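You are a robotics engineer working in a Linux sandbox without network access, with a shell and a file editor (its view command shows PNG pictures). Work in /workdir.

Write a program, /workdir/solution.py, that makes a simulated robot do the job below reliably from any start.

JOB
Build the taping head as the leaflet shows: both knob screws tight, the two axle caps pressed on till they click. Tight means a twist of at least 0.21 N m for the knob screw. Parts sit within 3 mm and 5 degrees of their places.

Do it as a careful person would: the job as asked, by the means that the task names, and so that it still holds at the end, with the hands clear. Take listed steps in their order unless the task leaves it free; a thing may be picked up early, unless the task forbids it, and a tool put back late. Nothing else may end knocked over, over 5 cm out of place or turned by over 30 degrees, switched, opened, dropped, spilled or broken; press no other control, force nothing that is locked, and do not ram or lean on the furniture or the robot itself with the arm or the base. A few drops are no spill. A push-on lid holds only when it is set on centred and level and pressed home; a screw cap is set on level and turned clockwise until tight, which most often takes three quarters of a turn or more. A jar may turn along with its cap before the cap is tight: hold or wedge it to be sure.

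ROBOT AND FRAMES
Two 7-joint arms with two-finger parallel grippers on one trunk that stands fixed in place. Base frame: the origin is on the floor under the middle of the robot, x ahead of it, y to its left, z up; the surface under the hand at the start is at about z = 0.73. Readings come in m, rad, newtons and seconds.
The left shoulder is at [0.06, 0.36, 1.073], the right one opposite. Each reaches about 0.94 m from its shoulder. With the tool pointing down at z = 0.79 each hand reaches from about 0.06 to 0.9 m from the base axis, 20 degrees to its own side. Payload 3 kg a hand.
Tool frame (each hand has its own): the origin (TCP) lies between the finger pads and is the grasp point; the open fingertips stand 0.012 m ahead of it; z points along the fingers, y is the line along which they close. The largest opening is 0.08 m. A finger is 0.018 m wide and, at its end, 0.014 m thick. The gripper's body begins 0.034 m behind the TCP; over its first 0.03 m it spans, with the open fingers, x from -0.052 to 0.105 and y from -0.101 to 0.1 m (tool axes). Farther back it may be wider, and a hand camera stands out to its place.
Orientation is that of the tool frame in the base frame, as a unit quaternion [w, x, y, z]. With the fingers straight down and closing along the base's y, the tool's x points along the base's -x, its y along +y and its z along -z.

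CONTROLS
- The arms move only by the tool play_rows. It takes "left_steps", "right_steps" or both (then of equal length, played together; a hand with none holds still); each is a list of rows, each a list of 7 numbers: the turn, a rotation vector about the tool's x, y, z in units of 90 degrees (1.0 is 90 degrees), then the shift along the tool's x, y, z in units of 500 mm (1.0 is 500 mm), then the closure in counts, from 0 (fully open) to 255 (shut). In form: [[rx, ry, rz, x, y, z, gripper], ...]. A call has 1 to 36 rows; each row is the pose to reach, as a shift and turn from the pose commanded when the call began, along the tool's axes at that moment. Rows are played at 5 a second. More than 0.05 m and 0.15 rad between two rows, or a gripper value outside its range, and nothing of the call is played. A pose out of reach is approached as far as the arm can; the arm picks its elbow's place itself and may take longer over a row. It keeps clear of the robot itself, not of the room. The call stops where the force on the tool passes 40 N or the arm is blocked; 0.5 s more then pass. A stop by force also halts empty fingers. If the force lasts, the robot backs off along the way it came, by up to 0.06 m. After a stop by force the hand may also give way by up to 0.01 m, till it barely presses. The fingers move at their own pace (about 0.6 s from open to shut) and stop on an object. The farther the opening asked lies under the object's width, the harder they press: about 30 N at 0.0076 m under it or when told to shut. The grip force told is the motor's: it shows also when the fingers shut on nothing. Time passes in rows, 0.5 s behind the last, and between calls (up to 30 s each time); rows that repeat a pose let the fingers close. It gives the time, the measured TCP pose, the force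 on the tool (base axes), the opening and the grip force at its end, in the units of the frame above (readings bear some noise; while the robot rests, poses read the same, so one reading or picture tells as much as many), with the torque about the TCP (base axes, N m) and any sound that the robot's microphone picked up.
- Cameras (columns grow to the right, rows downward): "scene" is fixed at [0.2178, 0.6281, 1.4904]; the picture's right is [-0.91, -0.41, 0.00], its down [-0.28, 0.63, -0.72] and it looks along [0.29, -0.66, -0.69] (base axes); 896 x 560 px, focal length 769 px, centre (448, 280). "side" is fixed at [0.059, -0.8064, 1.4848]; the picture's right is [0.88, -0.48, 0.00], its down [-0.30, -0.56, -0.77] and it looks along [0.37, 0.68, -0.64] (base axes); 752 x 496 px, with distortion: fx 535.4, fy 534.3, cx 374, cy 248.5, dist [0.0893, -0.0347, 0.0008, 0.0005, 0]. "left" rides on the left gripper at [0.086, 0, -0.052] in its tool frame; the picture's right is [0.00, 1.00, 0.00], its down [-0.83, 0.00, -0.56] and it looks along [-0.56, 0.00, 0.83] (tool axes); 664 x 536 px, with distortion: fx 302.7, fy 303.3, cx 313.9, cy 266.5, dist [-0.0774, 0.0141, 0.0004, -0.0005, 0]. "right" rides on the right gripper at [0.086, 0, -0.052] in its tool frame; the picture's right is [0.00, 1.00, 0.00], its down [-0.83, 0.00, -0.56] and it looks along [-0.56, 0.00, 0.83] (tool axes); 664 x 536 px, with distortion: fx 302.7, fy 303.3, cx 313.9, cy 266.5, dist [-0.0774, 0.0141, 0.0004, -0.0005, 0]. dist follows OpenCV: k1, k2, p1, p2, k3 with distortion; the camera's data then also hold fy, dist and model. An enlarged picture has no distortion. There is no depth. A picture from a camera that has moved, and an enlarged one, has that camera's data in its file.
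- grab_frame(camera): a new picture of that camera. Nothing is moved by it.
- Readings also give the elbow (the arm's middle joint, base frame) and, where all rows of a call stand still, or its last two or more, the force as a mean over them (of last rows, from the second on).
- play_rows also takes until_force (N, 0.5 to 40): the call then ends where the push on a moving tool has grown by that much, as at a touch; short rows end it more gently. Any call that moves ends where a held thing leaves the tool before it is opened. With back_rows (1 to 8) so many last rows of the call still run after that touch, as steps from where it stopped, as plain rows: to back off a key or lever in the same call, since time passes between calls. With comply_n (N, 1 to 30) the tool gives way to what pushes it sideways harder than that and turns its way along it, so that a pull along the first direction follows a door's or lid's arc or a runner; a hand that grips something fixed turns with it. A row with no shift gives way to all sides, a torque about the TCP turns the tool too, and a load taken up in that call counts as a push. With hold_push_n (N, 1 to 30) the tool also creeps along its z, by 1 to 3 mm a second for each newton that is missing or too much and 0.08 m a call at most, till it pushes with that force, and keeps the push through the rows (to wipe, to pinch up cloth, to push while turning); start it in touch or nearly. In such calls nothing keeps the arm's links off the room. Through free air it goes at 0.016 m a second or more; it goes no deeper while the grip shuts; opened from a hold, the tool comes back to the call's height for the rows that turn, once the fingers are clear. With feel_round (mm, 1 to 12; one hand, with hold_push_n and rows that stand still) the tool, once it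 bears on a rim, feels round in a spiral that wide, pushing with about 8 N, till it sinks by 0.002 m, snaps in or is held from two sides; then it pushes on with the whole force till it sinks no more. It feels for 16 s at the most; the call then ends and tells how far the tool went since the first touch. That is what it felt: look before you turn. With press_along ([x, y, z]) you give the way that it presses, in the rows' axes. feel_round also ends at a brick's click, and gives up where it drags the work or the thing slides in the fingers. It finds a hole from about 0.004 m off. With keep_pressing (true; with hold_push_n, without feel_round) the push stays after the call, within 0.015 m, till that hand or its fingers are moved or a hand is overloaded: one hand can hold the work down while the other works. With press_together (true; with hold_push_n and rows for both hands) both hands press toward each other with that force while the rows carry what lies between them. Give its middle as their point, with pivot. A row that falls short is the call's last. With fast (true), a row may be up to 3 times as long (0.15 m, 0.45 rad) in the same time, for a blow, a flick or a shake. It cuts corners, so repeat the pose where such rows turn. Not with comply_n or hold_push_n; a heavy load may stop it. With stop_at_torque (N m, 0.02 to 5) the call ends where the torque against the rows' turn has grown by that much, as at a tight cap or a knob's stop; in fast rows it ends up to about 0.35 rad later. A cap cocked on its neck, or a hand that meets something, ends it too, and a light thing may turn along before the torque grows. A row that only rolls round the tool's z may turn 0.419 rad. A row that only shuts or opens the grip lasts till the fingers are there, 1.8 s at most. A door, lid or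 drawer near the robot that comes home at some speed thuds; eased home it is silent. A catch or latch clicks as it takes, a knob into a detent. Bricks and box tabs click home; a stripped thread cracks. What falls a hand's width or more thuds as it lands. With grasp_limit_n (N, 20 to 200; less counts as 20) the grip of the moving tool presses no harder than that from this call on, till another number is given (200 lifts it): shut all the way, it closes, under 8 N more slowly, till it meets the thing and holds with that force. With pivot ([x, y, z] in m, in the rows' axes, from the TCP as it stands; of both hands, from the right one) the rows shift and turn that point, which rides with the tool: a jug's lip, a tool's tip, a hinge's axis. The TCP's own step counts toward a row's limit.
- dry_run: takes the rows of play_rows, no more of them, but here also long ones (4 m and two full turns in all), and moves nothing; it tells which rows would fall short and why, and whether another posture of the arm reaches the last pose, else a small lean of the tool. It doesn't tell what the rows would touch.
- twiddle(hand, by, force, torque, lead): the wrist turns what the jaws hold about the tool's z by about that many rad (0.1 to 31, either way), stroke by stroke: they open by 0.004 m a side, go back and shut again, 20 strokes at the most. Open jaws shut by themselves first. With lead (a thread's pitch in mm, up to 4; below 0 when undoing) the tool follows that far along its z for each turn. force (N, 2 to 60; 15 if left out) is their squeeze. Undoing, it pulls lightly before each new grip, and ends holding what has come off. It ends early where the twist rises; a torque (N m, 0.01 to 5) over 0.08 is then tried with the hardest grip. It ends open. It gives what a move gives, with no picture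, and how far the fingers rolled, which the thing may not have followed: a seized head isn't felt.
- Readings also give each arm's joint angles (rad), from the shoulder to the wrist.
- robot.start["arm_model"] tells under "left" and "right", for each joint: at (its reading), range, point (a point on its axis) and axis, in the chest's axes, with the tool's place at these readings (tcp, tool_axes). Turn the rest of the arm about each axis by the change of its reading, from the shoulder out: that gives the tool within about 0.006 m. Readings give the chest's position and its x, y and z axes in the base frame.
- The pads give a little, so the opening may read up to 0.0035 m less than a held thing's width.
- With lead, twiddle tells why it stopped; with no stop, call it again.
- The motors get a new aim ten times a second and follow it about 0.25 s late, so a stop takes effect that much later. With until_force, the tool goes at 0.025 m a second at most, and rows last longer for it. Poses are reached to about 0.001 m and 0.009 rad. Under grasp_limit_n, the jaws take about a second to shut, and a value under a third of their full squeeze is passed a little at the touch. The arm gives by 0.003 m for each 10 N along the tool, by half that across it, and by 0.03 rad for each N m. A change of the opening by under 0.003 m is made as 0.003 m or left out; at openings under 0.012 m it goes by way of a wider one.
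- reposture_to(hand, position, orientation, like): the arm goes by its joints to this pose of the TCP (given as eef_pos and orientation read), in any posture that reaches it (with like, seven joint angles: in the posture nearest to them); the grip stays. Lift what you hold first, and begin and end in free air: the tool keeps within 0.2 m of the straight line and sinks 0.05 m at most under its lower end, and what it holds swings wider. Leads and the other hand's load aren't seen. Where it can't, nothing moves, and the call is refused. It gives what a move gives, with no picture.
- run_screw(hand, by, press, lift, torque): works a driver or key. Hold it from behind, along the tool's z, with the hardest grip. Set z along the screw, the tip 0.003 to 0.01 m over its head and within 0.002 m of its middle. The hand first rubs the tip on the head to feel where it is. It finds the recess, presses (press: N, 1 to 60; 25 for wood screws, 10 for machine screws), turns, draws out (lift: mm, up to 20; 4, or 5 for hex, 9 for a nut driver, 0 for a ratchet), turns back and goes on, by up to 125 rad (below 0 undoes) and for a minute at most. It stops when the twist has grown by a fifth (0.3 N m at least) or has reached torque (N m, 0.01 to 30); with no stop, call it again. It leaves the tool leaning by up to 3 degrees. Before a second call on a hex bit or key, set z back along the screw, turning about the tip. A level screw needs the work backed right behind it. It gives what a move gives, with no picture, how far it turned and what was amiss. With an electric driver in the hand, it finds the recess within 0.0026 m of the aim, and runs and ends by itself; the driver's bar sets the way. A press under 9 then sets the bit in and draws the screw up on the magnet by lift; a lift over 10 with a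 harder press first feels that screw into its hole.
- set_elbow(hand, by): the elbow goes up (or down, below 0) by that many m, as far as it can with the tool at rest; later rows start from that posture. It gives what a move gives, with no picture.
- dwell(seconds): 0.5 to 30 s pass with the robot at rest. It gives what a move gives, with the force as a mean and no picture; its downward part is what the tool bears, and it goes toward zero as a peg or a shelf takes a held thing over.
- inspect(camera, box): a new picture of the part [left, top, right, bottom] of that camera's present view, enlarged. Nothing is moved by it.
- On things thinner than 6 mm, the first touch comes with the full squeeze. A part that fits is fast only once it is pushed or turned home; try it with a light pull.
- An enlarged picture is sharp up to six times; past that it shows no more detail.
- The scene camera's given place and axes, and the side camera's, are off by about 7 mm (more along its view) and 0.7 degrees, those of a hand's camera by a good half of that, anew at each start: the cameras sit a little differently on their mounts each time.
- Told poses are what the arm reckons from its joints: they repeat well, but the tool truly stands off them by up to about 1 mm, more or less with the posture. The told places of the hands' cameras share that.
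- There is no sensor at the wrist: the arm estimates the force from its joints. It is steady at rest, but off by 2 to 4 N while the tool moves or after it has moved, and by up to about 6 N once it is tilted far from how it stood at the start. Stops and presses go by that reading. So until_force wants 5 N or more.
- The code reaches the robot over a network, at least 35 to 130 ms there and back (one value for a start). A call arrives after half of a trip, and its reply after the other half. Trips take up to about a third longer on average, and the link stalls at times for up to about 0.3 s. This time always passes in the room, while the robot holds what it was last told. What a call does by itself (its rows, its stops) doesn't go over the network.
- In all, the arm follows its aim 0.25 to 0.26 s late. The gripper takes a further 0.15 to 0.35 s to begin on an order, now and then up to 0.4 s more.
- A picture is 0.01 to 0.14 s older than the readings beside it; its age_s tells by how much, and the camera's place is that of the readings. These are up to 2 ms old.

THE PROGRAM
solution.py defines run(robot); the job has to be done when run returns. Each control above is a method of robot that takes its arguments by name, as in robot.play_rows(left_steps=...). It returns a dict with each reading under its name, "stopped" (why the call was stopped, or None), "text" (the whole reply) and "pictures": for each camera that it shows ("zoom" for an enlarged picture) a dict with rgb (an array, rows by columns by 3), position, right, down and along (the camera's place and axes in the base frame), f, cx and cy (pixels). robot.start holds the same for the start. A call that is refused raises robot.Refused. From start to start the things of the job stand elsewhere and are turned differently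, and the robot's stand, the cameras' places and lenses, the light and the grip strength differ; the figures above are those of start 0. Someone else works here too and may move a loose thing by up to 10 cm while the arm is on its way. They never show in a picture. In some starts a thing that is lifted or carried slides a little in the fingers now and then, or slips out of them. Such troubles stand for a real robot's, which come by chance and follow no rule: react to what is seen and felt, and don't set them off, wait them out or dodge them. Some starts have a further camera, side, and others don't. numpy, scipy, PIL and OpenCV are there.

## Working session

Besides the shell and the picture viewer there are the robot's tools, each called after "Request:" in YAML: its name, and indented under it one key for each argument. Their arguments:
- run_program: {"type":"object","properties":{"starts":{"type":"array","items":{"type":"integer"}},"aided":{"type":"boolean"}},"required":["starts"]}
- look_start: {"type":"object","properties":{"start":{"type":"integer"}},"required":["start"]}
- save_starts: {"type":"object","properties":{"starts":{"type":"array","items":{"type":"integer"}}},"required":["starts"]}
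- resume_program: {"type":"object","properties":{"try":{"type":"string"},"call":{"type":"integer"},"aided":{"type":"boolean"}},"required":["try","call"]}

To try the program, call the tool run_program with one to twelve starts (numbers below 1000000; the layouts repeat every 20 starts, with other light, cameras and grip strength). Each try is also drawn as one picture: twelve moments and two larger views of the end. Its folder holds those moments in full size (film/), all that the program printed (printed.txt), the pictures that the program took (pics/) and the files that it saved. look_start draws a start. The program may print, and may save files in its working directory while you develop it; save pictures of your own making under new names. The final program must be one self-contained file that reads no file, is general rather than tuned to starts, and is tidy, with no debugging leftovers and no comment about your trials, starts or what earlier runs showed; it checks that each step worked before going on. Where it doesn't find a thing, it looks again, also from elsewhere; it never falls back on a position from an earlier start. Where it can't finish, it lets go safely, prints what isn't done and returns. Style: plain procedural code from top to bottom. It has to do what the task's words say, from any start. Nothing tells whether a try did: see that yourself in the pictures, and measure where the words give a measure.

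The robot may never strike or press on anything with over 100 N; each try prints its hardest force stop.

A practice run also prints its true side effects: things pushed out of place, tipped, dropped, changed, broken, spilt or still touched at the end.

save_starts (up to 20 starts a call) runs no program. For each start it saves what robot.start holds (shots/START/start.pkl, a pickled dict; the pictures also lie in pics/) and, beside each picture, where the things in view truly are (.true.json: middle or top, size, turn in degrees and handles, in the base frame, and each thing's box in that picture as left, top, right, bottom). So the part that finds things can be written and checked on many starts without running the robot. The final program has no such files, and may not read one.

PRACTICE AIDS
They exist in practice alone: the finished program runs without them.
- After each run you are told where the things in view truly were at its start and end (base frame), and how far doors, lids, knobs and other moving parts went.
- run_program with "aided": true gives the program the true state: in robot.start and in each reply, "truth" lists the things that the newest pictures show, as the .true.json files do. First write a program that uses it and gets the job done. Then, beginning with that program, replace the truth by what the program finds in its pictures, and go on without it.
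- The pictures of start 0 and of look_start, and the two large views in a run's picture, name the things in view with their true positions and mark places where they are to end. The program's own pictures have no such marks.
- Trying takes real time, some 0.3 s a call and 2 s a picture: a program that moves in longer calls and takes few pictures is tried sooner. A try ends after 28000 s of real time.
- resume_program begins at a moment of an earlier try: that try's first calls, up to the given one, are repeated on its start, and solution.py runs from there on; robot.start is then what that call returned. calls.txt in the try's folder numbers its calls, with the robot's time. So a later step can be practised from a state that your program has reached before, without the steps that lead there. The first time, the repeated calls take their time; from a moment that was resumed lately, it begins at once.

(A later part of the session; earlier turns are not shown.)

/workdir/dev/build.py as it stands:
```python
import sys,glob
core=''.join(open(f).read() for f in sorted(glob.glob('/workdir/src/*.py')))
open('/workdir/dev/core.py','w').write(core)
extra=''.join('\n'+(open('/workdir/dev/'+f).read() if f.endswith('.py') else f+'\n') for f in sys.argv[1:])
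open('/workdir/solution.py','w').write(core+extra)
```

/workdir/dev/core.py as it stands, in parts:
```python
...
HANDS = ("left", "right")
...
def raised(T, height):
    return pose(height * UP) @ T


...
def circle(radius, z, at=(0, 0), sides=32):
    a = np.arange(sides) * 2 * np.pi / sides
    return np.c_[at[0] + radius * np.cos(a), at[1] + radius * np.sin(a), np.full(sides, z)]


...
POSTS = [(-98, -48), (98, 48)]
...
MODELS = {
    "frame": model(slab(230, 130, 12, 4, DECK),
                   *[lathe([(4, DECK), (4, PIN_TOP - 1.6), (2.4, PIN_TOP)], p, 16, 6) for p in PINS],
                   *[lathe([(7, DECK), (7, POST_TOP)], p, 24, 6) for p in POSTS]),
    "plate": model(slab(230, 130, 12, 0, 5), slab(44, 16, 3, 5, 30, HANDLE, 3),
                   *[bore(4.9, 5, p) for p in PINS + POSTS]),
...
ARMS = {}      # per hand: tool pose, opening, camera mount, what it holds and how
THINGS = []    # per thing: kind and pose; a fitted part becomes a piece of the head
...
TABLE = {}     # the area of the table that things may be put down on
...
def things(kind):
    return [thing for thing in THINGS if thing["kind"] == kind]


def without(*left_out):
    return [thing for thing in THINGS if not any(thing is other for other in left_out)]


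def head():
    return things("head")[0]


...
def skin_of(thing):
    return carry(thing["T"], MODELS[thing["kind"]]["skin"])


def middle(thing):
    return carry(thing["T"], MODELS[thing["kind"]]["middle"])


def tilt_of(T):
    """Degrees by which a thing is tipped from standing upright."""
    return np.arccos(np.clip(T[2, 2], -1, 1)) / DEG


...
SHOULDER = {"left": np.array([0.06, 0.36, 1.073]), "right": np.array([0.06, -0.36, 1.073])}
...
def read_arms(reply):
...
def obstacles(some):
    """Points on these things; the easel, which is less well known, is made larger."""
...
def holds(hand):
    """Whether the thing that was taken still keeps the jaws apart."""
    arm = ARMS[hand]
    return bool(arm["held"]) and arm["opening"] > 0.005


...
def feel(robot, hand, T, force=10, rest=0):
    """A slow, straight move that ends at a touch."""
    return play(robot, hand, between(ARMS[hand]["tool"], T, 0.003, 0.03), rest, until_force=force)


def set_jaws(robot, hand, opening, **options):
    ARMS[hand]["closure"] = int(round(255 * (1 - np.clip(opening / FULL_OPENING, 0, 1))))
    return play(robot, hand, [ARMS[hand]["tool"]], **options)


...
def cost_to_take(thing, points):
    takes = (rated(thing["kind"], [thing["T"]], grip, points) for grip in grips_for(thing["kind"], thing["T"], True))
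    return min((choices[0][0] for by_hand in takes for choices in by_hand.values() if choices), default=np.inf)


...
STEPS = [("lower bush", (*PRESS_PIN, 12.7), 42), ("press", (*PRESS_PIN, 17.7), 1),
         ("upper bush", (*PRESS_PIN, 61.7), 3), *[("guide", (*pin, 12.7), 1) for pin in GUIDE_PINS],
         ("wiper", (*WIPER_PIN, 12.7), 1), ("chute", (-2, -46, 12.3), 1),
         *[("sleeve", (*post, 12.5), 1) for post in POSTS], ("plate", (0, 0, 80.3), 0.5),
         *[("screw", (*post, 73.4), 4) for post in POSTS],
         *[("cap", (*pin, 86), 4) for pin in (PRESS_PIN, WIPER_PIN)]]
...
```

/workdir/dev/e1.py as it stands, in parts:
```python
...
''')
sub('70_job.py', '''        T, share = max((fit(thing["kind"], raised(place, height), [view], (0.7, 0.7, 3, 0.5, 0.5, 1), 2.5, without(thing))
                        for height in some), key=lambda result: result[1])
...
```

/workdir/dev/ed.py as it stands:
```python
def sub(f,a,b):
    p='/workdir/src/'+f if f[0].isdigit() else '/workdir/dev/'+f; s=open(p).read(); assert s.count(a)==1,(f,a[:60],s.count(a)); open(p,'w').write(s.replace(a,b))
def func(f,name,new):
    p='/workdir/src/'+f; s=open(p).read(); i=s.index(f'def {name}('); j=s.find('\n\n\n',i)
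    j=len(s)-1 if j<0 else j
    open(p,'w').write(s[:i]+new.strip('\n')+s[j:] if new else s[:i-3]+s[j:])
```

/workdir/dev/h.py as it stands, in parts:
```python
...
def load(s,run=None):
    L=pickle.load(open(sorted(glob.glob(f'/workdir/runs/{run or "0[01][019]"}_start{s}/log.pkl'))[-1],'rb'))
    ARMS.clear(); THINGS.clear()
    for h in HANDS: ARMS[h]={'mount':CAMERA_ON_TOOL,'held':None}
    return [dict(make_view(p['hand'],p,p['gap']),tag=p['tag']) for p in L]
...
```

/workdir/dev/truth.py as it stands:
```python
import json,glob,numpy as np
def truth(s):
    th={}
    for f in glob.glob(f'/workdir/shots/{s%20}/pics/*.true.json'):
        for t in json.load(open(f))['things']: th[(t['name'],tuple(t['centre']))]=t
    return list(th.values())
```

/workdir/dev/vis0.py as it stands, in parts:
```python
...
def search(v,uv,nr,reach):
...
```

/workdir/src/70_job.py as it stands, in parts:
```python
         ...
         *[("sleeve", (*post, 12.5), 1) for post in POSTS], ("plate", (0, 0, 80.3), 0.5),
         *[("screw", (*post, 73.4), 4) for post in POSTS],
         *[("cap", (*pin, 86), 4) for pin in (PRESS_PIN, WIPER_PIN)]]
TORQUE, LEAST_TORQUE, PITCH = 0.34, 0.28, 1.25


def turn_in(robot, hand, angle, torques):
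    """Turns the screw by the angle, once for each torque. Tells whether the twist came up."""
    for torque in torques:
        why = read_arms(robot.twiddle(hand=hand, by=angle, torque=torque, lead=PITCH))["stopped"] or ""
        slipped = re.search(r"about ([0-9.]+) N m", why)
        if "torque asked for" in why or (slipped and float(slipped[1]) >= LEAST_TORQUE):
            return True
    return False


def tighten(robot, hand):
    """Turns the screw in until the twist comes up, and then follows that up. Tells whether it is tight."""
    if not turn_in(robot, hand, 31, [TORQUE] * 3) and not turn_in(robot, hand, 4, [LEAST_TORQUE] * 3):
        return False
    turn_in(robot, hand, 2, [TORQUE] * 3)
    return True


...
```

```bash
cd /workdir/dev && cp -r ../src src_049 && python - <<'E'
from ed import *
sub('70_job.py','''*[("screw", (*post, 73.4), 4) for post in POSTS]''','''*[("screw", (*post, 73.4), 5) for post in POSTS]''')
sub('70_job.py','''TORQUE, LEAST_TORQUE, PITCH = 0.34, 0.28, 1.25
''','''TORQUE, LEAST_TORQUE, PITCH = 0.34, 0.28, 1.25
KNOB_LEVEL = 0.1075  # of the tool over the frame's base, with the pads full on the knob of a tight screw
''')
func('70_job.py','turn_in','''
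def turn_in(robot, hand, angle, torques):
    """Turns the screw by the angle, once for each torque. Tells whether the twist came up."""
    arm = ARMS[hand]
    for torque in torques:
        why = read_arms(robot.twiddle(hand=hand, by=angle, torque=torque, lead=PITCH))["stopped"] or ""
        if not holds(hand):
            break
        crept_up = arm["tool"][2, 3] - head()["T"][2, 3] - KNOB_LEVEL
        slipped = re.search(r"about ([0-9.]+) N m", why)
        if crept_up > 0.004:
            set_jaws(robot, hand, arm["opening"])
            feel(robot, hand, raised(arm["tool"], 0.002 - crept_up))
        elif "torque asked for" in why or (slipped and float(slipped[1]) >= LEAST_TORQUE):
            return True
    return False
''')
func('70_job.py','tighten','''
def tighten(robot, hand):
    """Turns the screw in until the twist comes up, and then tries it again. Tells whether it is tight."""
    turn_in(robot, hand, 31, [TORQUE] * 3)
    return turn_in(robot, hand, 2, [TORQUE] * 3 + [LEAST_TORQUE] * 3)
''')
E
grep -h 'finger_gap' /workdir/runs/051_start214/printed.txt | head; grep -h "head" /workdir/runs/047_start18[4-7]/log.txt | grep 'line_up = ' | head -3; python - <<'E'
import pickle,glob
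for d in sorted(glob.glob('/workdir/runs/04[78]_start*')):
    a,t,tb,m,c=pickle.load(open(d+'/state12.pkl','rb'))
    print(round([x for x in t if x['kind']=='head'][0]['T'][2,3],4),end=' ')
E
```

```text
left_finger_gap: 0.0342
0.7298 0.7297 0.7303 0.7298 0.73 0.7304 0.7302 0.7299 0.7301 0.729 0.7305 0.73 0.7295 0.7305 0.7306 0.73 0.7297 0.7297 0.73 0.7302 0.7299 0.7294 0.7295 0.7296 
```

```bash
cd /workdir/dev && python build.py && cat h.py && cat > t72.py <<'E'
from h import *
fs=sorted(glob.glob('/tmp/fail*_*.pkl'))
tiles=[]
for f in fs:
    a,t,tb,m,n=pickle.load(open(f,'rb')); ARMS.clear(); ARMS.update(a); THINGS[:]=t; TABLE.update(tb); MODELS['head']=m
    im=np.full((420,520,3),255,np.uint8)
    P=lambda p:(int(260-p[1]*520),int(420-(p[0]-0.12)*520))
    for th in THINGS:
        col=(0,0,255) if th['kind']==STEPS[n][0] else (90,90,90)
        sk=skin_of(th)
        for p in sk[::2]: cv2.circle(im,P(p),1,col if p[2]<0.85 else (200,170,120),-1)
    for h in HANDS: cv2.circle(im,P(SHOULDER[h]+[.07,0,0]),5,(0,150,0),-1)
    cv2.putText(im,os.path.basename(f)+' '+STEPS[n][0],(5,15),0,.5,(0,0,0))
    tiles.append(im)
    for th in things(STEPS[n][0]): print(f,th['kind'],middle(th).round(3),round(tilt_of(th['T'])),'cost',round(cost_to_take(th,obstacles(without(th))),1),'head',head()['T'][:2,3].round(2))
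while len(tiles)%3: tiles.append(np.zeros_like(tiles[0]))
cv2.imwrite('/tmp/fails.png',np.vstack([np.hstack(tiles[i:i+3]) for i in range(0,len(tiles),3)]))
E
python t72.py
```

```text
import sys,glob,pickle,time; sys.path.insert(0,'/workdir/dev')
import core; from core import *
from truth import truth
np.set_printoptions(precision=3,suppress=True,linewidth=170)
KIND={'head frame':'frame','spacer sleeve':'sleeve','guide roller':'guide','wiper roller':'wiper','press roller':'press','flanged bush':'lower bush','tape chute':'chute','cover plate':'plate','knob screw':'screw','axle cap':'cap'}
def load(s,run=None):
    L=pickle.load(open(sorted(glob.glob(f'/workdir/runs/{run or "0[01][019]"}_start{s}/log.pkl'))[-1],'rb'))
    ARMS.clear(); THINGS.clear()
    for h in HANDS: ARMS[h]={'mount':CAMERA_ON_TOOL,'held':None}
    return [dict(make_view(p['hand'],p,p['gap']),tag=p['tag']) for p in L]
def overlay(view,things,scale=1):
    im=np.clip(view['image'][:,:,::-1],0,255).astype(np.uint8); im=cv2.resize(im,None,fx=scale,fy=scale,interpolation=cv2.INTER_CUBIC)
    for t in things:
        e=visible_edges(t['kind'],t['T'],view,[o for o in things if o is not t])
        for u,v in project(view,carry(t['T'],e[:,:3])): cv2.circle(im,(int(((u+.5)*scale-.5)*16),int(((v+.5)*scale-.5)*16)),12,(255,0,255),-1,cv2.LINE_AA,4)
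    return im
def sheet(ims,cols,name='/workdir/dev/v.png',sc=1):
    ims=list(ims)
    while len(ims)%cols: ims.append(np.zeros_like(ims[0]))
    o=np.vstack([np.hstack(ims[i:i+cols]) for i in range(0,len(ims),cols)])
    cv2.imwrite(name,cv2.resize(o,None,fx=sc,fy=sc,interpolation=cv2.INTER_AREA))
import json,os
def restore(run,i):
    a,t,tb,MODELS['head'],n=pickle.load(open(f'/workdir/runs/{run}/state{i}.pkl','rb'))
    ARMS.clear(); ARMS.update(a); THINGS[:]=t; TABLE.update(tb); m=MODELS['head']; MODELS['head']=bounded(m['edges'],m['planes'],m['skin'])
def pics(run,lo,hi,hand=None,gap=0.08):
    out=[]
    for f in sorted(glob.glob(f'/workdir/runs/{run}/pics/*.png'),key=lambda f:int(os.path.basename(f).split('_')[0])):
        n,c=os.path.basename(f)[:-4].split('_')[:2]
        if lo<=int(n)<=hi and (c in HANDS or (c=='zoom' and hand)):
            p=json.load(open(f[:-4]+'.json')); p['rgb']=cv2.imread(f)[:,:,::-1]
            out.append(dict(make_view(c if c in HANDS else hand,p,gap),n=int(n)))
    return out
/tmp/fail213_2.pkl upper bush [0.941 0.166 0.739] 0 cost inf head [ 0.67 -0.06]
/tmp/fail235_14.pkl cap [ 0.759 -0.288  0.738] 0 cost inf head [0.56 0.03]
/tmp/fail237_14.pkl cap [0.553 0.066 0.738] 0 cost inf head [0.38 0.01]
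/tmp/fail266_12.pkl screw [ 0.638 -0.103  0.74 ] 66 cost inf head [ 0.49 -0.02]
/tmp/fail299_14.pkl cap [ 0.671 -0.043  0.738] 0 cost inf head [ 0.55 -0.12]
/tmp/fail326_12.pkl screw [ 0.704 -0.089  0.74 ] 66 cost inf head [ 0.59 -0.02]
/tmp/fail489_12.pkl screw [ 0.657 -0.29   0.74 ] 66 cost inf head [ 0.48 -0.04]
/tmp/fail491_14.pkl cap [ 0.645 -0.013  0.738] 0 cost inf head [ 0.52 -0.05]
/tmp/fail502_14.pkl cap [ 0.705 -0.082  0.738] 0 cost inf head [ 0.59 -0.03]
```

View /tmp/fails.png

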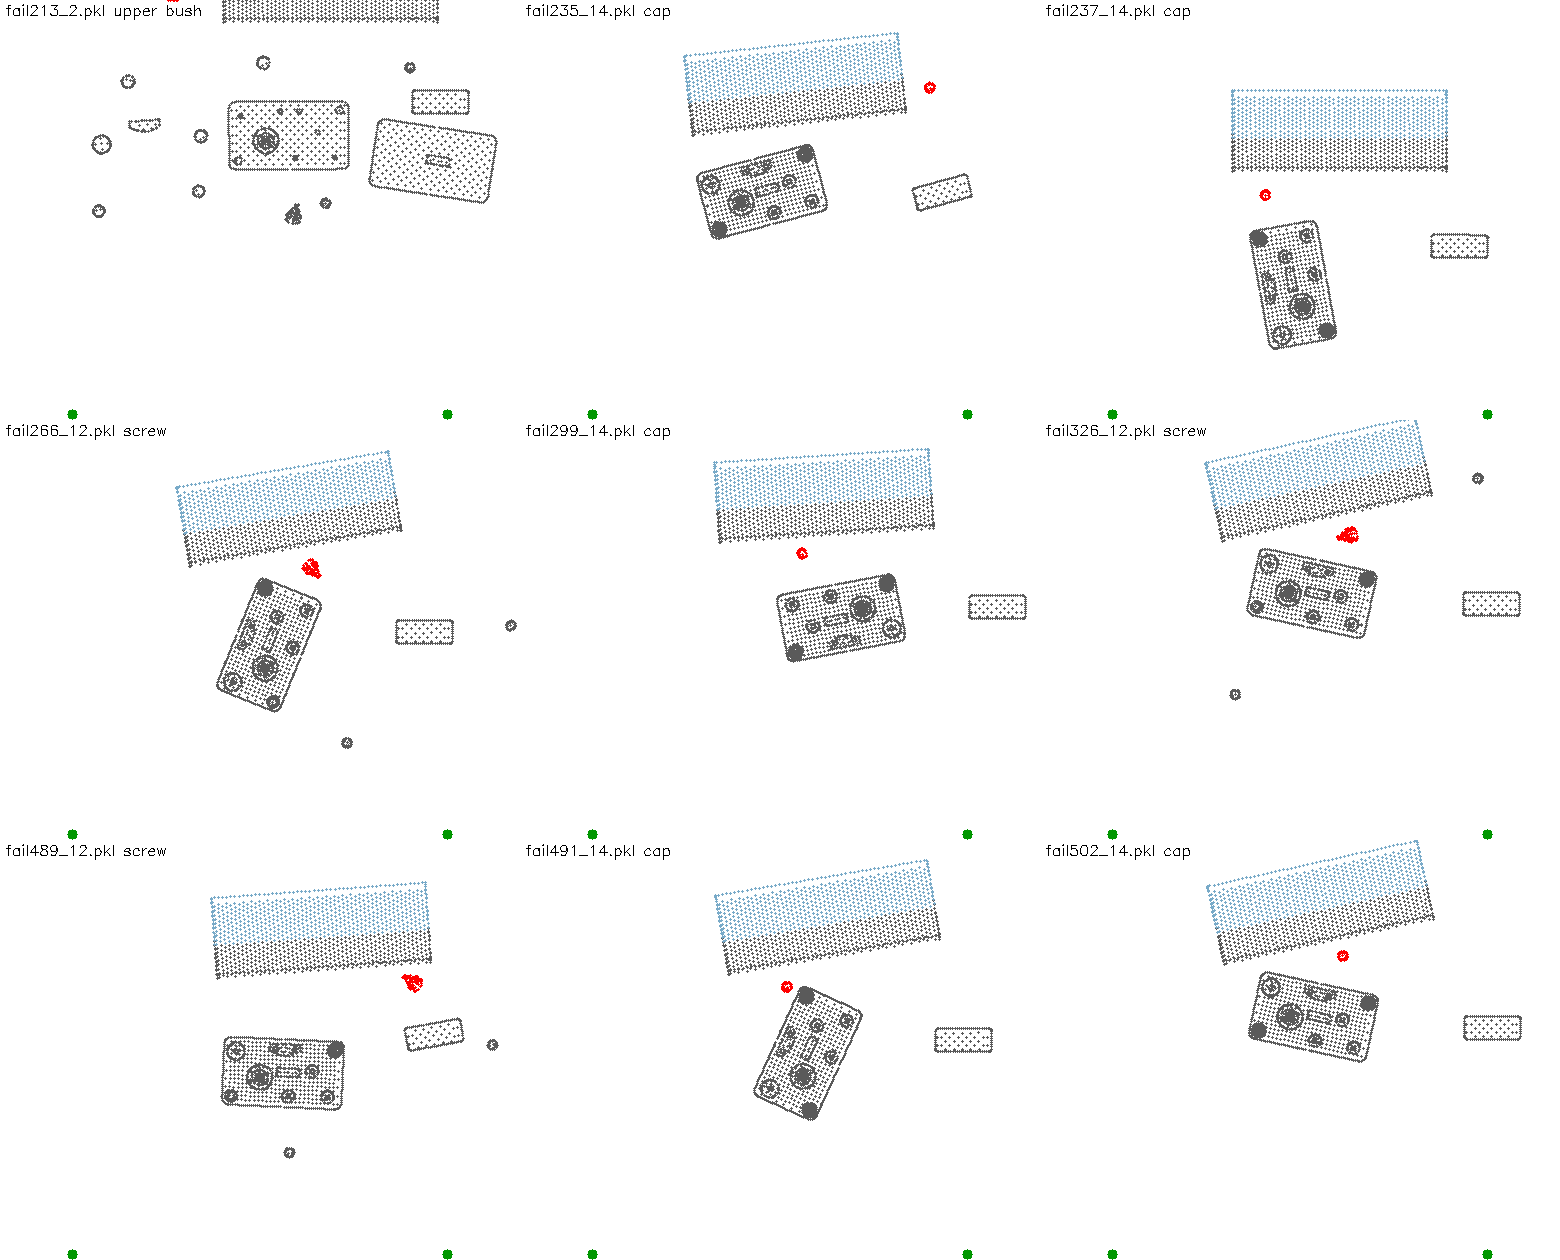

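```bash
cd /workdir/dev && python build.py w.py 'MAX_CALLS=2400; KNOB_LEVEL=0.1055' && tail -3 ../solution.py
```

```text
            say("TOPPLED", kind, tilt, "->", round(tilt_of(thing["T"])))

MAX_CALLS=2400; KNOB_LEVEL=0.1055
```

Request:
run_program:
  starts: [212,214,220,221,222,223,224,225,226,227,228,229]

```text
start 212: the program ran to its end; ended at 1095 s after 599 calls; force stops 0; side effects: none; picture: runs/052_start212/film.png
truly, at the start (base frame, m): head frame middle [0.528, -0.037, 0.778], turned -89.0 degrees; spacer sleeve middle [0.393, 0.146, 0.764], turned 116.0 degrees; spacer sleeve middle [0.502, 0.215, 0.764], turned 82.0 degrees; guide roller middle [0.394, -0.003, 0.763], turned 79.0 degrees; guide roller middle [0.673, -0.055, 0.763], turned -41.0 degrees; guide roller middle [0.459, 0.377, 0.763], turned 107.0 degrees; wiper roller middle [0.426, 0.047, 0.763], turned -89.0 degrees; press roller middle [0.619, 0.252, 0.758], turned 103.0 degrees; flanged bush middle [0.783, 0.254, 0.739], turned -178.0 degrees; flanged bush middle [0.432, 0.214, 0.739], turned -90.0 degrees; tape chute middle [0.553, 0.169, 0.763], turned 2.0 degrees; cover plate middle [0.509, -0.305, 0.746], turned -90.0 degrees; knob screw middle [0.664, -0.171, 0.74], turned -69.0 degrees; knob screw middle [0.654, -0.406, 0.74], turned 39.0 degrees; axle cap middle [0.391, -0.206, 0.738], turned 57.0 degrees; axle cap middle [0.407, -0.16, 0.738], turned 34.0 degrees
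truly, at the end (base frame, m): head frame middle [0.527, -0.037, 0.778], turned -88.0 degrees; spacer sleeve middle [0.476, 0.059, 0.777], turned 106.0 degrees; spacer sleeve middle [0.578, -0.133, 0.777], turned 55.0 degrees; guide roller middle [0.571, -0.024, 0.776], turned 147.0 degrees; guide roller middle [0.52, 0.019, 0.776], turned 1.0 degrees; guide roller middle [0.567, 0.052, 0.776], turned 69.0 degrees; wiper roller middle [0.492, -0.13, 0.776], turned -21.0 degrees; press roller middle [0.539, -0.081, 0.777], turned 92.0 degrees; flanged bush middle [0.538, -0.081, 0.752], turned 167.0 degrees; flanged bush middle [0.538, -0.081, 0.801], turned -13.0 degrees; tape chute middle [0.482, -0.036, 0.776], turned -88.0 degrees; cover plate middle [0.527, -0.037, 0.826], turned -88.0 degrees; knob screw middle [0.476, 0.06, 0.821], turned -106.0 degrees; knob screw middle [0.578, -0.134, 0.821], turned 94.0 degrees; axle cap middle [0.538, -0.081, 0.825], turned 60.0 degrees; axle cap middle [0.492, -0.13, 0.825], turned 38.0 degrees

start 214: the program ran to its end; ended at 1166 s after 656 calls; force stops 0; side effects: none; picture: runs/052_start214/film.png
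truly, at the start (base frame, m): head frame middle [0.549, -0.153, 0.778], turned -90.0 degrees; spacer sleeve middle [0.406, 0.277, 0.764], turned -140.0 degrees; spacer sleeve middle [0.513, 0.231, 0.764], turned 170.0 degrees; guide roller middle [0.451, 0.114, 0.763], turned 47.0 degrees; guide roller middle [0.386, -0.075, 0.763], turned -30.0 degrees; guide roller middle [0.584, 0.0, 0.763], turned -22.0 degrees; wiper roller middle [0.397, 0.174, 0.763], turned 29.0 degrees; press roller middle [0.584, 0.231, 0.758], turned -102.0 degrees; flanged bush middle [0.438, -0.125, 0.739], turned 61.0 degrees; flanged bush middle [0.492, 0.173, 0.739], turned -86.0 degrees; tape chute middle [0.589, 0.064, 0.763], turned 32.0 degrees; cover plate middle [0.461, -0.437, 0.746], turned 94.0 degrees; knob screw middle [0.398, -0.216, 0.74], turned 86.0 degrees; knob screw middle [0.652, -0.573, 0.74], turned -43.0 degrees; axle cap middle [0.436, -0.274, 0.738], turned 22.0 degrees; axle cap middle [0.643, -0.185, 0.738], turned -52.0 degrees
truly, at the end (base frame, m): head frame middle [0.548, -0.153, 0.778], turned -90.0 degrees; spacer sleeve middle [0.595, -0.251, 0.777], turned -177.0 degrees; spacer sleeve middle [0.501, -0.055, 0.777], turned 136.0 degrees; guide roller middle [0.591, -0.065, 0.776], turned 42.0 degrees; guide roller middle [0.592, -0.141, 0.776], turned -12.0 degrees; guide roller middle [0.543, -0.097, 0.776], turned 14.0 degrees; wiper roller middle [0.51, -0.245, 0.776], turned -15.0 degrees; press roller middle [0.558, -0.197, 0.777], turned 145.0 degrees; flanged bush middle [0.558, -0.197, 0.752], turned 121.0 degrees; flanged bush middle [0.558, -0.197, 0.801], turned -15.0 degrees; tape chute middle [0.504, -0.151, 0.776], turned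 -90.0 degrees; cover plate middle [0.548, -0.153, 0.826], turned -90.0 degrees; knob screw middle [0.501, -0.054, 0.821], turned -105.0 degrees; knob screw middle [0.596, -0.251, 0.821], turned -44.0 degrees; axle cap middle [0.558, -0.197, 0.825], turned 16.0 degrees; axle cap middle [0.51, -0.244, 0.825], turned 11.0 degrees

start 220: the program ran to its end; ended at 1125 s after 652 calls; force stops 0; side effects: none; picture: runs/052_start220/film.png
truly, at the start (base frame, m): head frame middle [0.445, -0.009, 0.778], turned -85.0 degrees; spacer sleeve middle [0.491, 0.192, 0.764], turned -99.0 degrees; spacer sleeve middle [0.689, 0.316, 0.764], turned 137.0 degrees; guide roller middle [0.421, 0.236, 0.763], turned 148.0 degrees; guide roller middle [0.336, -0.032, 0.763], turned -83.0 degrees; guide roller middle [0.335, 0.174, 0.763], turned 112.0 degrees; wiper roller middle [0.649, 0.198, 0.763], turned -75.0 degrees; press roller middle [0.58, 0.057, 0.758], turned -97.0 degrees; flanged bush middle [0.321, -0.161, 0.739], turned 178.0 degrees; flanged bush middle [0.415, 0.152, 0.739], turned -76.0 degrees; tape chute middle [0.466, 0.263, 0.763], turned -85.0 degrees; cover plate middle [0.455, -0.455, 0.746], turned -92.0 degrees; knob screw middle [0.648, -0.327, 0.74], turned -102.0 degrees; knob screw middle [0.575, -0.257, 0.74], turned 71.0 degrees; axle cap middle [0.512, -0.185, 0.738], turned 26.0 degrees; axle cap middle [0.583, -0.485, 0.738], turned -34.0 degrees
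truly, at the end (base frame, m): head frame middle [0.444, -0.009, 0.778], turned -85.0 degrees; spacer sleeve middle [0.5, -0.102, 0.777], turned -132.0 degrees; spacer sleeve middle [0.387, 0.084, 0.777], turned 99.0 degrees; guide roller middle [0.478, 0.082, 0.776], turned 72.0 degrees; guide roller middle [0.433, 0.046, 0.776], turned 33.0 degrees; guide roller middle [0.487, 0.007, 0.776], turned 104.0 degrees; wiper roller middle [0.414, -0.104, 0.776], turned -119.0 degrees; press roller middle [0.458, -0.052, 0.777], turned -148.0 degrees; flanged bush middle [0.458, -0.052, 0.752], turned 177.0 degrees; flanged bush middle [0.458, -0.052, 0.801], turned -96.0 degrees; tape chute middle [0.4, -0.011, 0.776], turned -85.0 degrees; cover plate middle [0.444, -0.01, 0.826], turned -85.0 degrees; knob screw middle [0.501, -0.103, 0.821], turned 155.0 degrees; knob screw middle [0.388, 0.084, 0.821], turned 172.0 degrees; axle cap middle [0.415, -0.104, 0.825], turned 24.0 degrees; axle cap middle [0.458, -0.052, 0.825], turned -55.0 degrees

start 221: the program ran to its end; ended at 1061 s after 572 calls; force stops 0; side effects: none; picture: runs/052_start221/film.png
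truly, at the start (base frame, m): head frame middle [0.442, -0.011, 0.778], turned 91.0 degrees; spacer sleeve middle [0.423, 0.381, 0.764], turned -168.0 degrees; spacer sleeve middle [0.567, 0.071, 0.764], turned 18.0 degrees; guide roller middle [0.554, 0.25, 0.763], turned 62.0 degrees; guide roller middle [0.603, -0.039, 0.763], turned -14.0 degrees; guide roller middle [0.703, 0.214, 0.763], turned 39.0 degrees; wiper roller middle [0.454, 0.325, 0.763], turned -173.0 degrees; press roller middle [0.478, 0.174, 0.758], turned 20.0 degrees; flanged bush middle [0.337, 0.025, 0.739], turned 26.0 degrees; flanged bush middle [0.367, 0.151, 0.739], turned -102.0 degrees; tape chute middle [0.348, 0.257, 0.763], turned 26.0 degrees; cover plate middle [0.376, -0.314, 0.746], turned -92.0 degrees; knob screw middle [0.542, -0.243, 0.74], turned -42.0 degrees; knob screw middle [0.575, -0.201, 0.74], turned -151.0 degrees; axle cap middle [0.599, 0.014, 0.738], turned 147.0 degrees; axle cap middle [0.461, -0.163, 0.738], turned -30.0 degrees
truly, at the end (base frame, m): head frame middle [0.442, -0.011, 0.778], turned 91.0 degrees; spacer sleeve middle [0.491, -0.109, 0.777], turned 138.0 degrees; spacer sleeve middle [0.393, 0.086, 0.777], turned 73.0 degrees; guide roller middle [0.4, -0.099, 0.776], turned 21.0 degrees; guide roller middle [0.398, -0.024, 0.776], turned -62.0 degrees; guide roller middle [0.448, -0.067, 0.776], turned -8.0 degrees; wiper roller middle [0.479, 0.081, 0.776], turned 159.0 degrees; press roller middle [0.432, 0.033, 0.777], turned 0.0 degrees; flanged bush middle [0.431, 0.033, 0.752], turned -33.0 degrees; flanged bush middle [0.431, 0.033, 0.801], turned -105.0 degrees; tape chute middle [0.486, -0.013, 0.776], turned 91.0 degrees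; cover plate middle [0.442, -0.011, 0.826], turned 90.0 degrees; knob screw middle [0.393, 0.086, 0.821], turned -13.0 degrees; knob screw middle [0.491, -0.109, 0.821], turned -124.0 degrees; axle cap middle [0.431, 0.033, 0.825], turned 98.0 degrees; axle cap middle [0.479, 0.081, 0.825], turned -22.0 degrees

start 222: the program ran to its end; ended at 1054 s after 611 calls; force stops 1, the hardest at 40 N; side effects: none; picture: runs/052_start222/film.png
truly, at the start (base frame, m): head frame middle [0.401, -0.081, 0.778], turned -87.0 degrees; spacer sleeve middle [0.511, -0.221, 0.764], turned -172.0 degrees; spacer sleeve middle [0.56, 0.131, 0.764], turned -13.0 degrees; guide roller middle [0.41, 0.148, 0.763], turned -124.0 degrees; guide roller middle [0.539, -0.021, 0.763], turned -128.0 degrees; guide roller middle [0.254, 0.141, 0.763], turned -73.0 degrees; wiper roller middle [0.265, 0.228, 0.763], turned -46.0 degrees; press roller middle [0.466, 0.238, 0.758], turned 113.0 degrees; flanged bush middle [0.482, 0.104, 0.739], turned 131.0 degrees; flanged bush middle [0.288, 0.091, 0.739], turned -80.0 degrees; tape chute middle [0.267, -0.051, 0.763], turned -104.0 degrees; cover plate middle [0.311, -0.401, 0.746], turned -97.0 degrees; knob screw middle [0.539, -0.16, 0.74], turned 59.0 degrees; knob screw middle [0.438, -0.266, 0.74], turned -169.0 degrees; axle cap middle [0.522, -0.31, 0.738], turned -166.0 degrees; axle cap middle [0.411, -0.552, 0.738], turned -36.0 degrees
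truly, at the end (base frame, m): head frame middle [0.4, -0.082, 0.778], turned -87.0 degrees; spacer sleeve middle [0.454, -0.177, 0.777], turned 162.0 degrees; spacer sleeve middle [0.346, 0.014, 0.777], turned -63.0 degrees; guide roller middle [0.437, 0.009, 0.776], turned -130.0 degrees; guide roller middle [0.443, -0.067, 0.776], turned -92.0 degrees; guide roller middle [0.39, -0.026, 0.776], turned -165.0 degrees; wiper roller middle [0.367, -0.176, 0.776], turned -114.0 degrees; press roller middle [0.412, -0.126, 0.777], turned 106.0 degrees; flanged bush middle [0.412, -0.125, 0.752], turned 40.0 degrees; flanged bush middle [0.412, -0.125, 0.801], turned -88.0 degrees; tape chute middle [0.355, -0.082, 0.776], turned -87.0 degrees; cover plate middle [0.4, -0.081, 0.826], turned -87.0 degrees; knob screw middle [0.346, 0.013, 0.821], turned 163.0 degrees; knob screw middle [0.453, -0.177, 0.821], turned -67.0 degrees; axle cap middle [0.367, -0.176, 0.825], turned -148.0 degrees; axle cap middle [0.412, -0.125, 0.825], turned 27.0 degrees

start 223: the program ran to its end; ended at 1419 s after 778 calls; force stops 0; side effects: none; picture: runs/052_start223/film.png
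truly, at the start (base frame, m): head frame middle [0.65, -0.05, 0.778], turned -90.0 degrees; spacer sleeve middle [0.782, 0.264, 0.764], turned -68.0 degrees; spacer sleeve middle [0.728, 0.175, 0.764], turned 151.0 degrees; guide roller middle [0.639, 0.257, 0.763], turned 127.0 degrees; guide roller middle [0.534, 0.052, 0.763], turned -9.0 degrees; guide roller middle [0.581, 0.185, 0.763], turned -4.0 degrees; wiper roller middle [0.576, 0.109, 0.763], turned -162.0 degrees; press roller middle [0.553, 0.272, 0.758], turned -41.0 degrees; flanged bush middle [0.711, 0.392, 0.739], turned 153.0 degrees; flanged bush middle [0.63, 0.207, 0.739], turned -94.0 degrees; tape chute middle [0.68, 0.105, 0.763], turned 10.0 degrees; cover plate middle [0.601, -0.327, 0.746], turned -90.0 degrees; knob screw middle [0.537, -0.046, 0.74], turned 179.0 degrees; knob screw middle [0.745, -0.118, 0.74], turned -90.0 degrees; axle cap middle [0.829, -0.217, 0.738], turned -50.0 degrees; axle cap middle [0.502, -0.315, 0.738], turned -44.0 degrees
truly, at the end (base frame, m): head frame middle [0.651, -0.052, 0.778], turned -89.0 degrees; spacer sleeve middle [0.701, -0.149, 0.777], turned -78.0 degrees; spacer sleeve middle [0.601, 0.045, 0.777], turned 129.0 degrees; guide roller middle [0.691, 0.037, 0.776], turned 103.0 degrees; guide roller middle [0.695, -0.039, 0.776], turned 59.0 degrees; guide roller middle [0.644, 0.004, 0.776], turned 176.0 degrees; wiper roller middle [0.615, -0.145, 0.776], turned 170.0 degrees; press roller middle [0.662, -0.095, 0.777], turned -157.0 degrees; flanged bush middle [0.662, -0.095, 0.752], turned 17.0 degrees; flanged bush middle [0.662, -0.095, 0.801], turned 178.0 degrees; tape chute middle [0.606, -0.051, 0.776], turned -89.0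 degrees; cover plate middle [0.651, -0.052, 0.826], turned -89.0 degrees; knob screw middle [0.701, -0.148, 0.821], turned -107.0 degrees; knob screw middle [0.601, 0.045, 0.821], turned -10.0 degrees; axle cap middle [0.615, -0.144, 0.825], turned 8.0 degrees; axle cap middle [0.662, -0.095, 0.825], turned -20.0 degrees

start 224: the program ran to its end; ended at 1045 s after 565 calls; force stops 0; side effects: none; picture: runs/052_start224/film.png
truly, at the start (base frame, m): head frame middle [0.585, -0.044, 0.778], turned 82.0 degrees; spacer sleeve middle [0.529, 0.116, 0.764], turned 45.0 degrees; spacer sleeve middle [0.397, 0.321, 0.764], turned 113.0 degrees; guide roller middle [0.372, 0.223, 0.763], turned 67.0 degrees; guide roller middle [0.443, -0.155, 0.763], turned -118.0 degrees; guide roller middle [0.527, 0.185, 0.763], turned -168.0 degrees; wiper roller middle [0.608, 0.298, 0.763], turned 139.0 degrees; press roller middle [0.615, 0.217, 0.758], turned -106.0 degrees; flanged bush middle [0.461, 0.155, 0.739], turned -25.0 degrees; flanged bush middle [0.377, 0.108, 0.739], turned -78.0 degrees; tape chute middle [0.453, -0.022, 0.763], turned -51.0 degrees; cover plate middle [0.441, -0.349, 0.746], turned -89.0 degrees; knob screw middle [0.387, -0.168, 0.74], turned 58.0 degrees; knob screw middle [0.673, -0.372, 0.74], turned -39.0 degrees; axle cap middle [0.428, 0.052, 0.738], turned -136.0 degrees; axle cap middle [0.379, -0.056, 0.738], turned -148.0 degrees
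truly, at the end (base frame, m): head frame middle [0.585, -0.045, 0.778], turned 82.0 degrees; spacer sleeve middle [0.617, -0.148, 0.777], turned 27.0 degrees; spacer sleeve middle [0.552, 0.059, 0.777], turned 97.0 degrees; guide roller middle [0.582, -0.101, 0.776], turned 48.0 degrees; guide roller middle [0.54, -0.05, 0.776], turned -100.0 degrees; guide roller middle [0.53, -0.126, 0.776], turned 172.0 degrees; wiper roller middle [0.636, 0.04, 0.776], turned 74.0 degrees; press roller middle [0.581, 0.0, 0.777], turned -136.0 degrees; flanged bush middle [0.582, 0.0, 0.752], turned -84.0 degrees; flanged bush middle [0.581, 0.0, 0.801], turned -77.0 degrees; tape chute middle [0.628, -0.054, 0.776], turned 82.0 degrees; cover plate middle [0.585, -0.045, 0.826], turned 82.0 degrees; knob screw middle [0.618, -0.149, 0.821], turned 151.0 degrees; knob screw middle [0.552, 0.059, 0.821], turned 150.0 degrees; axle cap middle [0.636, 0.04, 0.825], turned -175.0 degrees; axle cap middle [0.581, 0.0, 0.825], turned -151.0 degrees

start 225: the program ran to its end; ended at 1027 s after 570 calls; force stops 0; side effects: none; picture: runs/052_start225/film.png
truly, at the start (base frame, m): head frame middle [0.56, -0.11, 0.778], turned 87.0 degrees; spacer sleeve middle [0.567, 0.215, 0.764], turned -45.0 degrees; spacer sleeve middle [0.472, 0.141, 0.764], turned 78.0 degrees; guide roller middle [0.399, -0.222, 0.763], turned -106.0 degrees; guide roller middle [0.415, -0.133, 0.763], turned -122.0 degrees; guide roller middle [0.548, 0.075, 0.763], turned 122.0 degrees; wiper roller middle [0.543, 0.135, 0.763], turned -56.0 degrees; press roller middle [0.643, 0.054, 0.758], turned 76.0 degrees; flanged bush middle [0.44, 0.249, 0.739], turned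 -101.0 degrees; flanged bush middle [0.459, 0.076, 0.739], turned -57.0 degrees; tape chute middle [0.539, 0.315, 0.763], turned 135.0 degrees; cover plate middle [0.457, -0.408, 0.746], turned -102.0 degrees; knob screw middle [0.701, -0.243, 0.74], turned 12.0 degrees; knob screw middle [0.706, -0.438, 0.74], turned 77.0 degrees; axle cap middle [0.608, -0.272, 0.738], turned 174.0 degrees; axle cap middle [0.669, -0.475, 0.738], turned 69.0 degrees
truly, at the end (base frame, m): head frame middle [0.559, -0.11, 0.778], turned 87.0 degrees; spacer sleeve middle [0.517, -0.01, 0.777], turned -64.0 degrees; spacer sleeve middle [0.601, -0.211, 0.777], turned 56.0 degrees; guide roller middle [0.514, -0.12, 0.776], turned -93.0 degrees; guide roller middle [0.561, -0.167, 0.776], turned -163.0 degrees; guide roller middle [0.512, -0.196, 0.776], turned 100.0 degrees; wiper roller middle [0.602, -0.021, 0.776], turned -75.0 degrees; press roller middle [0.552, -0.066, 0.777], turned 63.0 degrees; flanged bush middle [0.551, -0.066, 0.752], turned -157.0 degrees; flanged bush middle [0.551, -0.066, 0.801], turned -15.0 degrees; tape chute middle [0.603, -0.114, 0.776], turned 87.0 degrees; cover plate middle [0.559, -0.11, 0.826], turned 87.0 degrees; knob screw middle [0.601, -0.211, 0.821], turned -138.0 degrees; knob screw middle [0.516, -0.01, 0.821], turned 158.0 degrees; axle cap middle [0.602, -0.02, 0.825], turned 115.0 degrees; axle cap middle [0.551, -0.066, 0.825], turned 149.0 degrees

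start 226: the program ran to its end; ended at 1083 s after 624 calls; force stops 0; side effects: none; picture: runs/052_start226/film.png
truly, at the start (base frame, m): head frame middle [0.408, -0.049, 0.778], turned -90.0 degrees; spacer sleeve middle [0.565, -0.075, 0.764], turned -133.0 degrees; spacer sleeve middle [0.426, 0.397, 0.764], turned -134.0 degrees; guide roller middle [0.509, 0.227, 0.763], turned -2.0 degrees; guide roller middle [0.551, 0.212, 0.763], turned -93.0 degrees; guide roller middle [0.258, -0.03, 0.763], turned 103.0 degrees; wiper roller middle [0.402, 0.127, 0.763], turned 178.0 degrees; press roller middle [0.292, -0.095, 0.758], turned 174.0 degrees; flanged bush middle [0.46, 0.108, 0.739], turned 127.0 degrees; flanged bush middle [0.356, 0.239, 0.739], turned -128.0 degrees; tape chute middle [0.32, 0.127, 0.763], turned -147.0 degrees; cover plate middle [0.287, -0.312, 0.746], turned -90.0 degrees; knob screw middle [0.469, -0.443, 0.74], turned 26.0 degrees; knob screw middle [0.439, -0.191, 0.74], turned -165.0 degrees; axle cap middle [0.224, -0.167, 0.738], turned -47.0 degrees; axle cap middle [0.557, 0.0, 0.738], turned 114.0 degrees
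truly, at the end (base frame, m): head frame middle [0.408, -0.05, 0.778], turned -90.0 degrees; spacer sleeve middle [0.455, -0.148, 0.777], turned 126.0 degrees; spacer sleeve middle [0.361, 0.049, 0.777], turned 168.0 degrees; guide roller middle [0.451, 0.038, 0.776], turned -46.0 degrees; guide roller middle [0.403, 0.006, 0.776], turned -147.0 degrees; guide roller middle [0.452, -0.038, 0.776], turned 147.0 degrees; wiper roller middle [0.369, -0.141, 0.776], turned 133.0 degrees; press roller middle [0.418, -0.094, 0.777], turned -91.0 degrees; flanged bush middle [0.418, -0.094, 0.752], turned -178.0 degrees; flanged bush middle [0.418, -0.094, 0.801], turned 163.0 degrees; tape chute middle [0.363, -0.048, 0.776], turned -91.0 degrees; cover plate middle [0.408, -0.05, 0.826], turned -91.0 degrees; knob screw middle [0.455, -0.148, 0.821], turned 121.0 degrees; knob screw middle [0.361, 0.049, 0.821], turned -155.0 degrees; axle cap middle [0.369, -0.141, 0.825], turned -20.0 degrees; axle cap middle [0.418, -0.094, 0.825], turned 37.0 degrees

start 227: the program ran to its end; ended at 1258 s after 727 calls; force stops 0; side effects: none; picture: runs/052_start227/film.png
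truly, at the start (base frame, m): head frame middle [0.489, -0.042, 0.778], turned -18.0 degrees; spacer sleeve middle [0.29, 0.155, 0.764], turned 88.0 degrees; spacer sleeve middle [0.503, 0.257, 0.764], turned -4.0 degrees; guide roller middle [0.359, 0.378, 0.763], turned 115.0 degrees; guide roller middle [0.428, 0.204, 0.763], turned 111.0 degrees; guide roller middle [0.342, 0.195, 0.763], turned 99.0 degrees; wiper roller middle [0.573, 0.281, 0.763], turned 48.0 degrees; press roller middle [0.557, 0.115, 0.758], turned 25.0 degrees; flanged bush middle [0.321, -0.072, 0.739], turned -65.0 degrees; flanged bush middle [0.333, 0.144, 0.739], turned -88.0 degrees; tape chute middle [0.403, 0.129, 0.763], turned 129.0 degrees; cover plate middle [0.383, -0.408, 0.746], turned 104.0 degrees; knob screw middle [0.593, -0.286, 0.74], turned 136.0 degrees; knob screw middle [0.591, -0.381, 0.74], turned -160.0 degrees; axle cap middle [0.584, -0.203, 0.738], turned -63.0 degrees; axle cap middle [0.323, -0.177, 0.738], turned 113.0 degrees
truly, at the end (base frame, m): head frame middle [0.489, -0.042, 0.778], turned -18.0 degrees; spacer sleeve middle [0.381, -0.058, 0.777], turned 71.0 degrees; spacer sleeve middle [0.597, -0.027, 0.777], turned 49.0 degrees; guide roller middle [0.434, -0.031, 0.776], turned 31.0 degrees; guide roller middle [0.418, 0.024, 0.776], turned 100.0 degrees; guide roller middle [0.491, 0.003, 0.776], turned 87.0 degrees; wiper roller middle [0.565, -0.107, 0.776], turned 1.0 degrees; press roller middle [0.533, -0.046, 0.777], turned -8.0 degrees; flanged bush middle [0.534, -0.046, 0.752], turned -23.0 degrees; flanged bush middle [0.534, -0.046, 0.801], turned -43.0 degrees; tape chute middle [0.474, -0.084, 0.776], turned -18.0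 degrees; cover plate middle [0.489, -0.042, 0.826], turned -18.0 degrees; knob screw middle [0.597, -0.027, 0.821], turned 135.0 degrees; knob screw middle [0.381, -0.058, 0.821], turned -8.0 degrees; axle cap middle [0.534, -0.046, 0.825], turned -172.0 degrees; axle cap middle [0.565, -0.107, 0.825], turned 118.0 degrees

start 228: the program ran to its end; ended at 1116 s after 621 calls; force stops 1, the hardest at 40 N; side effects: none; picture: runs/052_start228/film.png
truly, at the start (base frame, m): head frame middle [0.382, -0.18, 0.778], turned -87.0 degrees; spacer sleeve middle [0.466, 0.079, 0.764], turned -73.0 degrees; spacer sleeve middle [0.516, 0.026, 0.764], turned -171.0 degrees; guide roller middle [0.51, -0.26, 0.763], turned 22.0 degrees; guide roller middle [0.598, 0.15, 0.763], turned -156.0 degrees; guide roller middle [0.529, -0.159, 0.763], turned -42.0 degrees; wiper roller middle [0.32, 0.221, 0.763], turned 1.0 degrees; press roller middle [0.306, 0.037, 0.758], turned 2.0 degrees; flanged bush middle [0.435, 0.014, 0.739], turned 37.0 degrees; flanged bush middle [0.241, 0.115, 0.739], turned -81.0 degrees; tape chute middle [0.269, -0.037, 0.763], turned 79.0 degrees; cover plate middle [0.307, -0.54, 0.746], turned 94.0 degrees; knob screw middle [0.423, -0.471, 0.74], turned -13.0 degrees; knob screw middle [0.555, -0.474, 0.74], turned -76.0 degrees; axle cap middle [0.522, -0.404, 0.738], turned 39.0 degrees; axle cap middle [0.277, -0.219, 0.738], turned 115.0 degrees
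truly, at the end (base frame, m): head frame middle [0.381, -0.18, 0.778], turned -87.0 degrees; spacer sleeve middle [0.328, -0.085, 0.777], turned -82.0 degrees; spacer sleeve middle [0.433, -0.276, 0.777], turned -151.0 degrees; guide roller middle [0.372, -0.124, 0.776], turned 69.0 degrees; guide roller middle [0.419, -0.091, 0.776], turned 172.0 degrees; guide roller middle [0.424, -0.167, 0.776], turned -19.0 degrees; wiper roller middle [0.347, -0.274, 0.776], turned -62.0 degrees; press roller middle [0.392, -0.224, 0.777], turned -8.0 degrees; flanged bush middle [0.392, -0.224, 0.752], turned 66.0 degrees; flanged bush middle [0.392, -0.224, 0.801], turned 11.0 degrees; tape chute middle [0.337, -0.18, 0.776], turned -88.0 degrees; cover plate middle [0.38, -0.181, 0.826], turned -87.0 degrees; knob screw middle [0.328, -0.085, 0.821], turned 119.0 degrees; knob screw middle [0.433, -0.276, 0.821], turned 71.0 degrees; axle cap middle [0.347, -0.274, 0.825], turned 76.0 degrees; axle cap middle [0.393, -0.224, 0.825], turned -163.0 degrees

start 229: the program ran to its end; ended at 1029 s after 559 calls; force stops 0; side effects: none; picture: runs/052_start229/film.png
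truly, at the start (base frame, m): head frame middle [0.577, -0.087, 0.778], turned -81.0 degrees; spacer sleeve middle [0.601, 0.127, 0.764], turned 52.0 degrees; spacer sleeve middle [0.339, 0.028, 0.764], turned -180.0 degrees; guide roller middle [0.329, 0.173, 0.763], turned -75.0 degrees; guide roller middle [0.461, 0.033, 0.763], turned 83.0 degrees; guide roller middle [0.512, 0.186, 0.763], turned -81.0 degrees; wiper roller middle [0.5, 0.099, 0.763], turned 162.0 degrees; press roller middle [0.381, 0.29, 0.758], turned 44.0 degrees; flanged bush middle [0.403, -0.05, 0.739], turned -73.0 degrees; flanged bush middle [0.384, 0.144, 0.739], turned -104.0 degrees; tape chute middle [0.389, -0.152, 0.763], turned 90.0 degrees; cover plate middle [0.419, -0.411, 0.746], turned -107.0 degrees; knob screw middle [0.602, -0.256, 0.74], turned 107.0 degrees; knob screw middle [0.6, -0.519, 0.74], turned -16.0 degrees; axle cap middle [0.372, -0.23, 0.738], turned -45.0 degrees; axle cap middle [0.648, -0.361, 0.738], turned -118.0 degrees
truly, at the end (base frame, m): head frame middle [0.576, -0.087, 0.778], turned -81.0 degrees; spacer sleeve middle [0.639, -0.176, 0.777], turned 66.0 degrees; spacer sleeve middle [0.513, 0.002, 0.777], turned 174.0 degrees; guide roller middle [0.561, -0.033, 0.776], turned -81.0 degrees; guide roller middle [0.618, -0.068, 0.776], turned 78.0 degrees; guide roller middle [0.604, 0.006, 0.776], turned -91.0 degrees; wiper roller middle [0.554, -0.184, 0.776], turned 141.0 degrees; press roller middle [0.593, -0.129, 0.777], turned -60.0 degrees; flanged bush middle [0.593, -0.129, 0.752], turned -66.0 degrees; flanged bush middle [0.593, -0.129, 0.801], turned 176.0 degrees; tape chute middle [0.532, -0.092, 0.776], turned -81.0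 degrees; cover plate middle [0.576, -0.088, 0.826], turned -81.0 degrees; knob screw middle [0.64, -0.176, 0.821], turned 113.0 degrees; knob screw middle [0.513, 0.002, 0.821], turned 171.0 degrees; axle cap middle [0.554, -0.184, 0.825], turned -48.0 degrees; axle cap middle [0.593, -0.129, 0.825], turned -88.0 degrees
```

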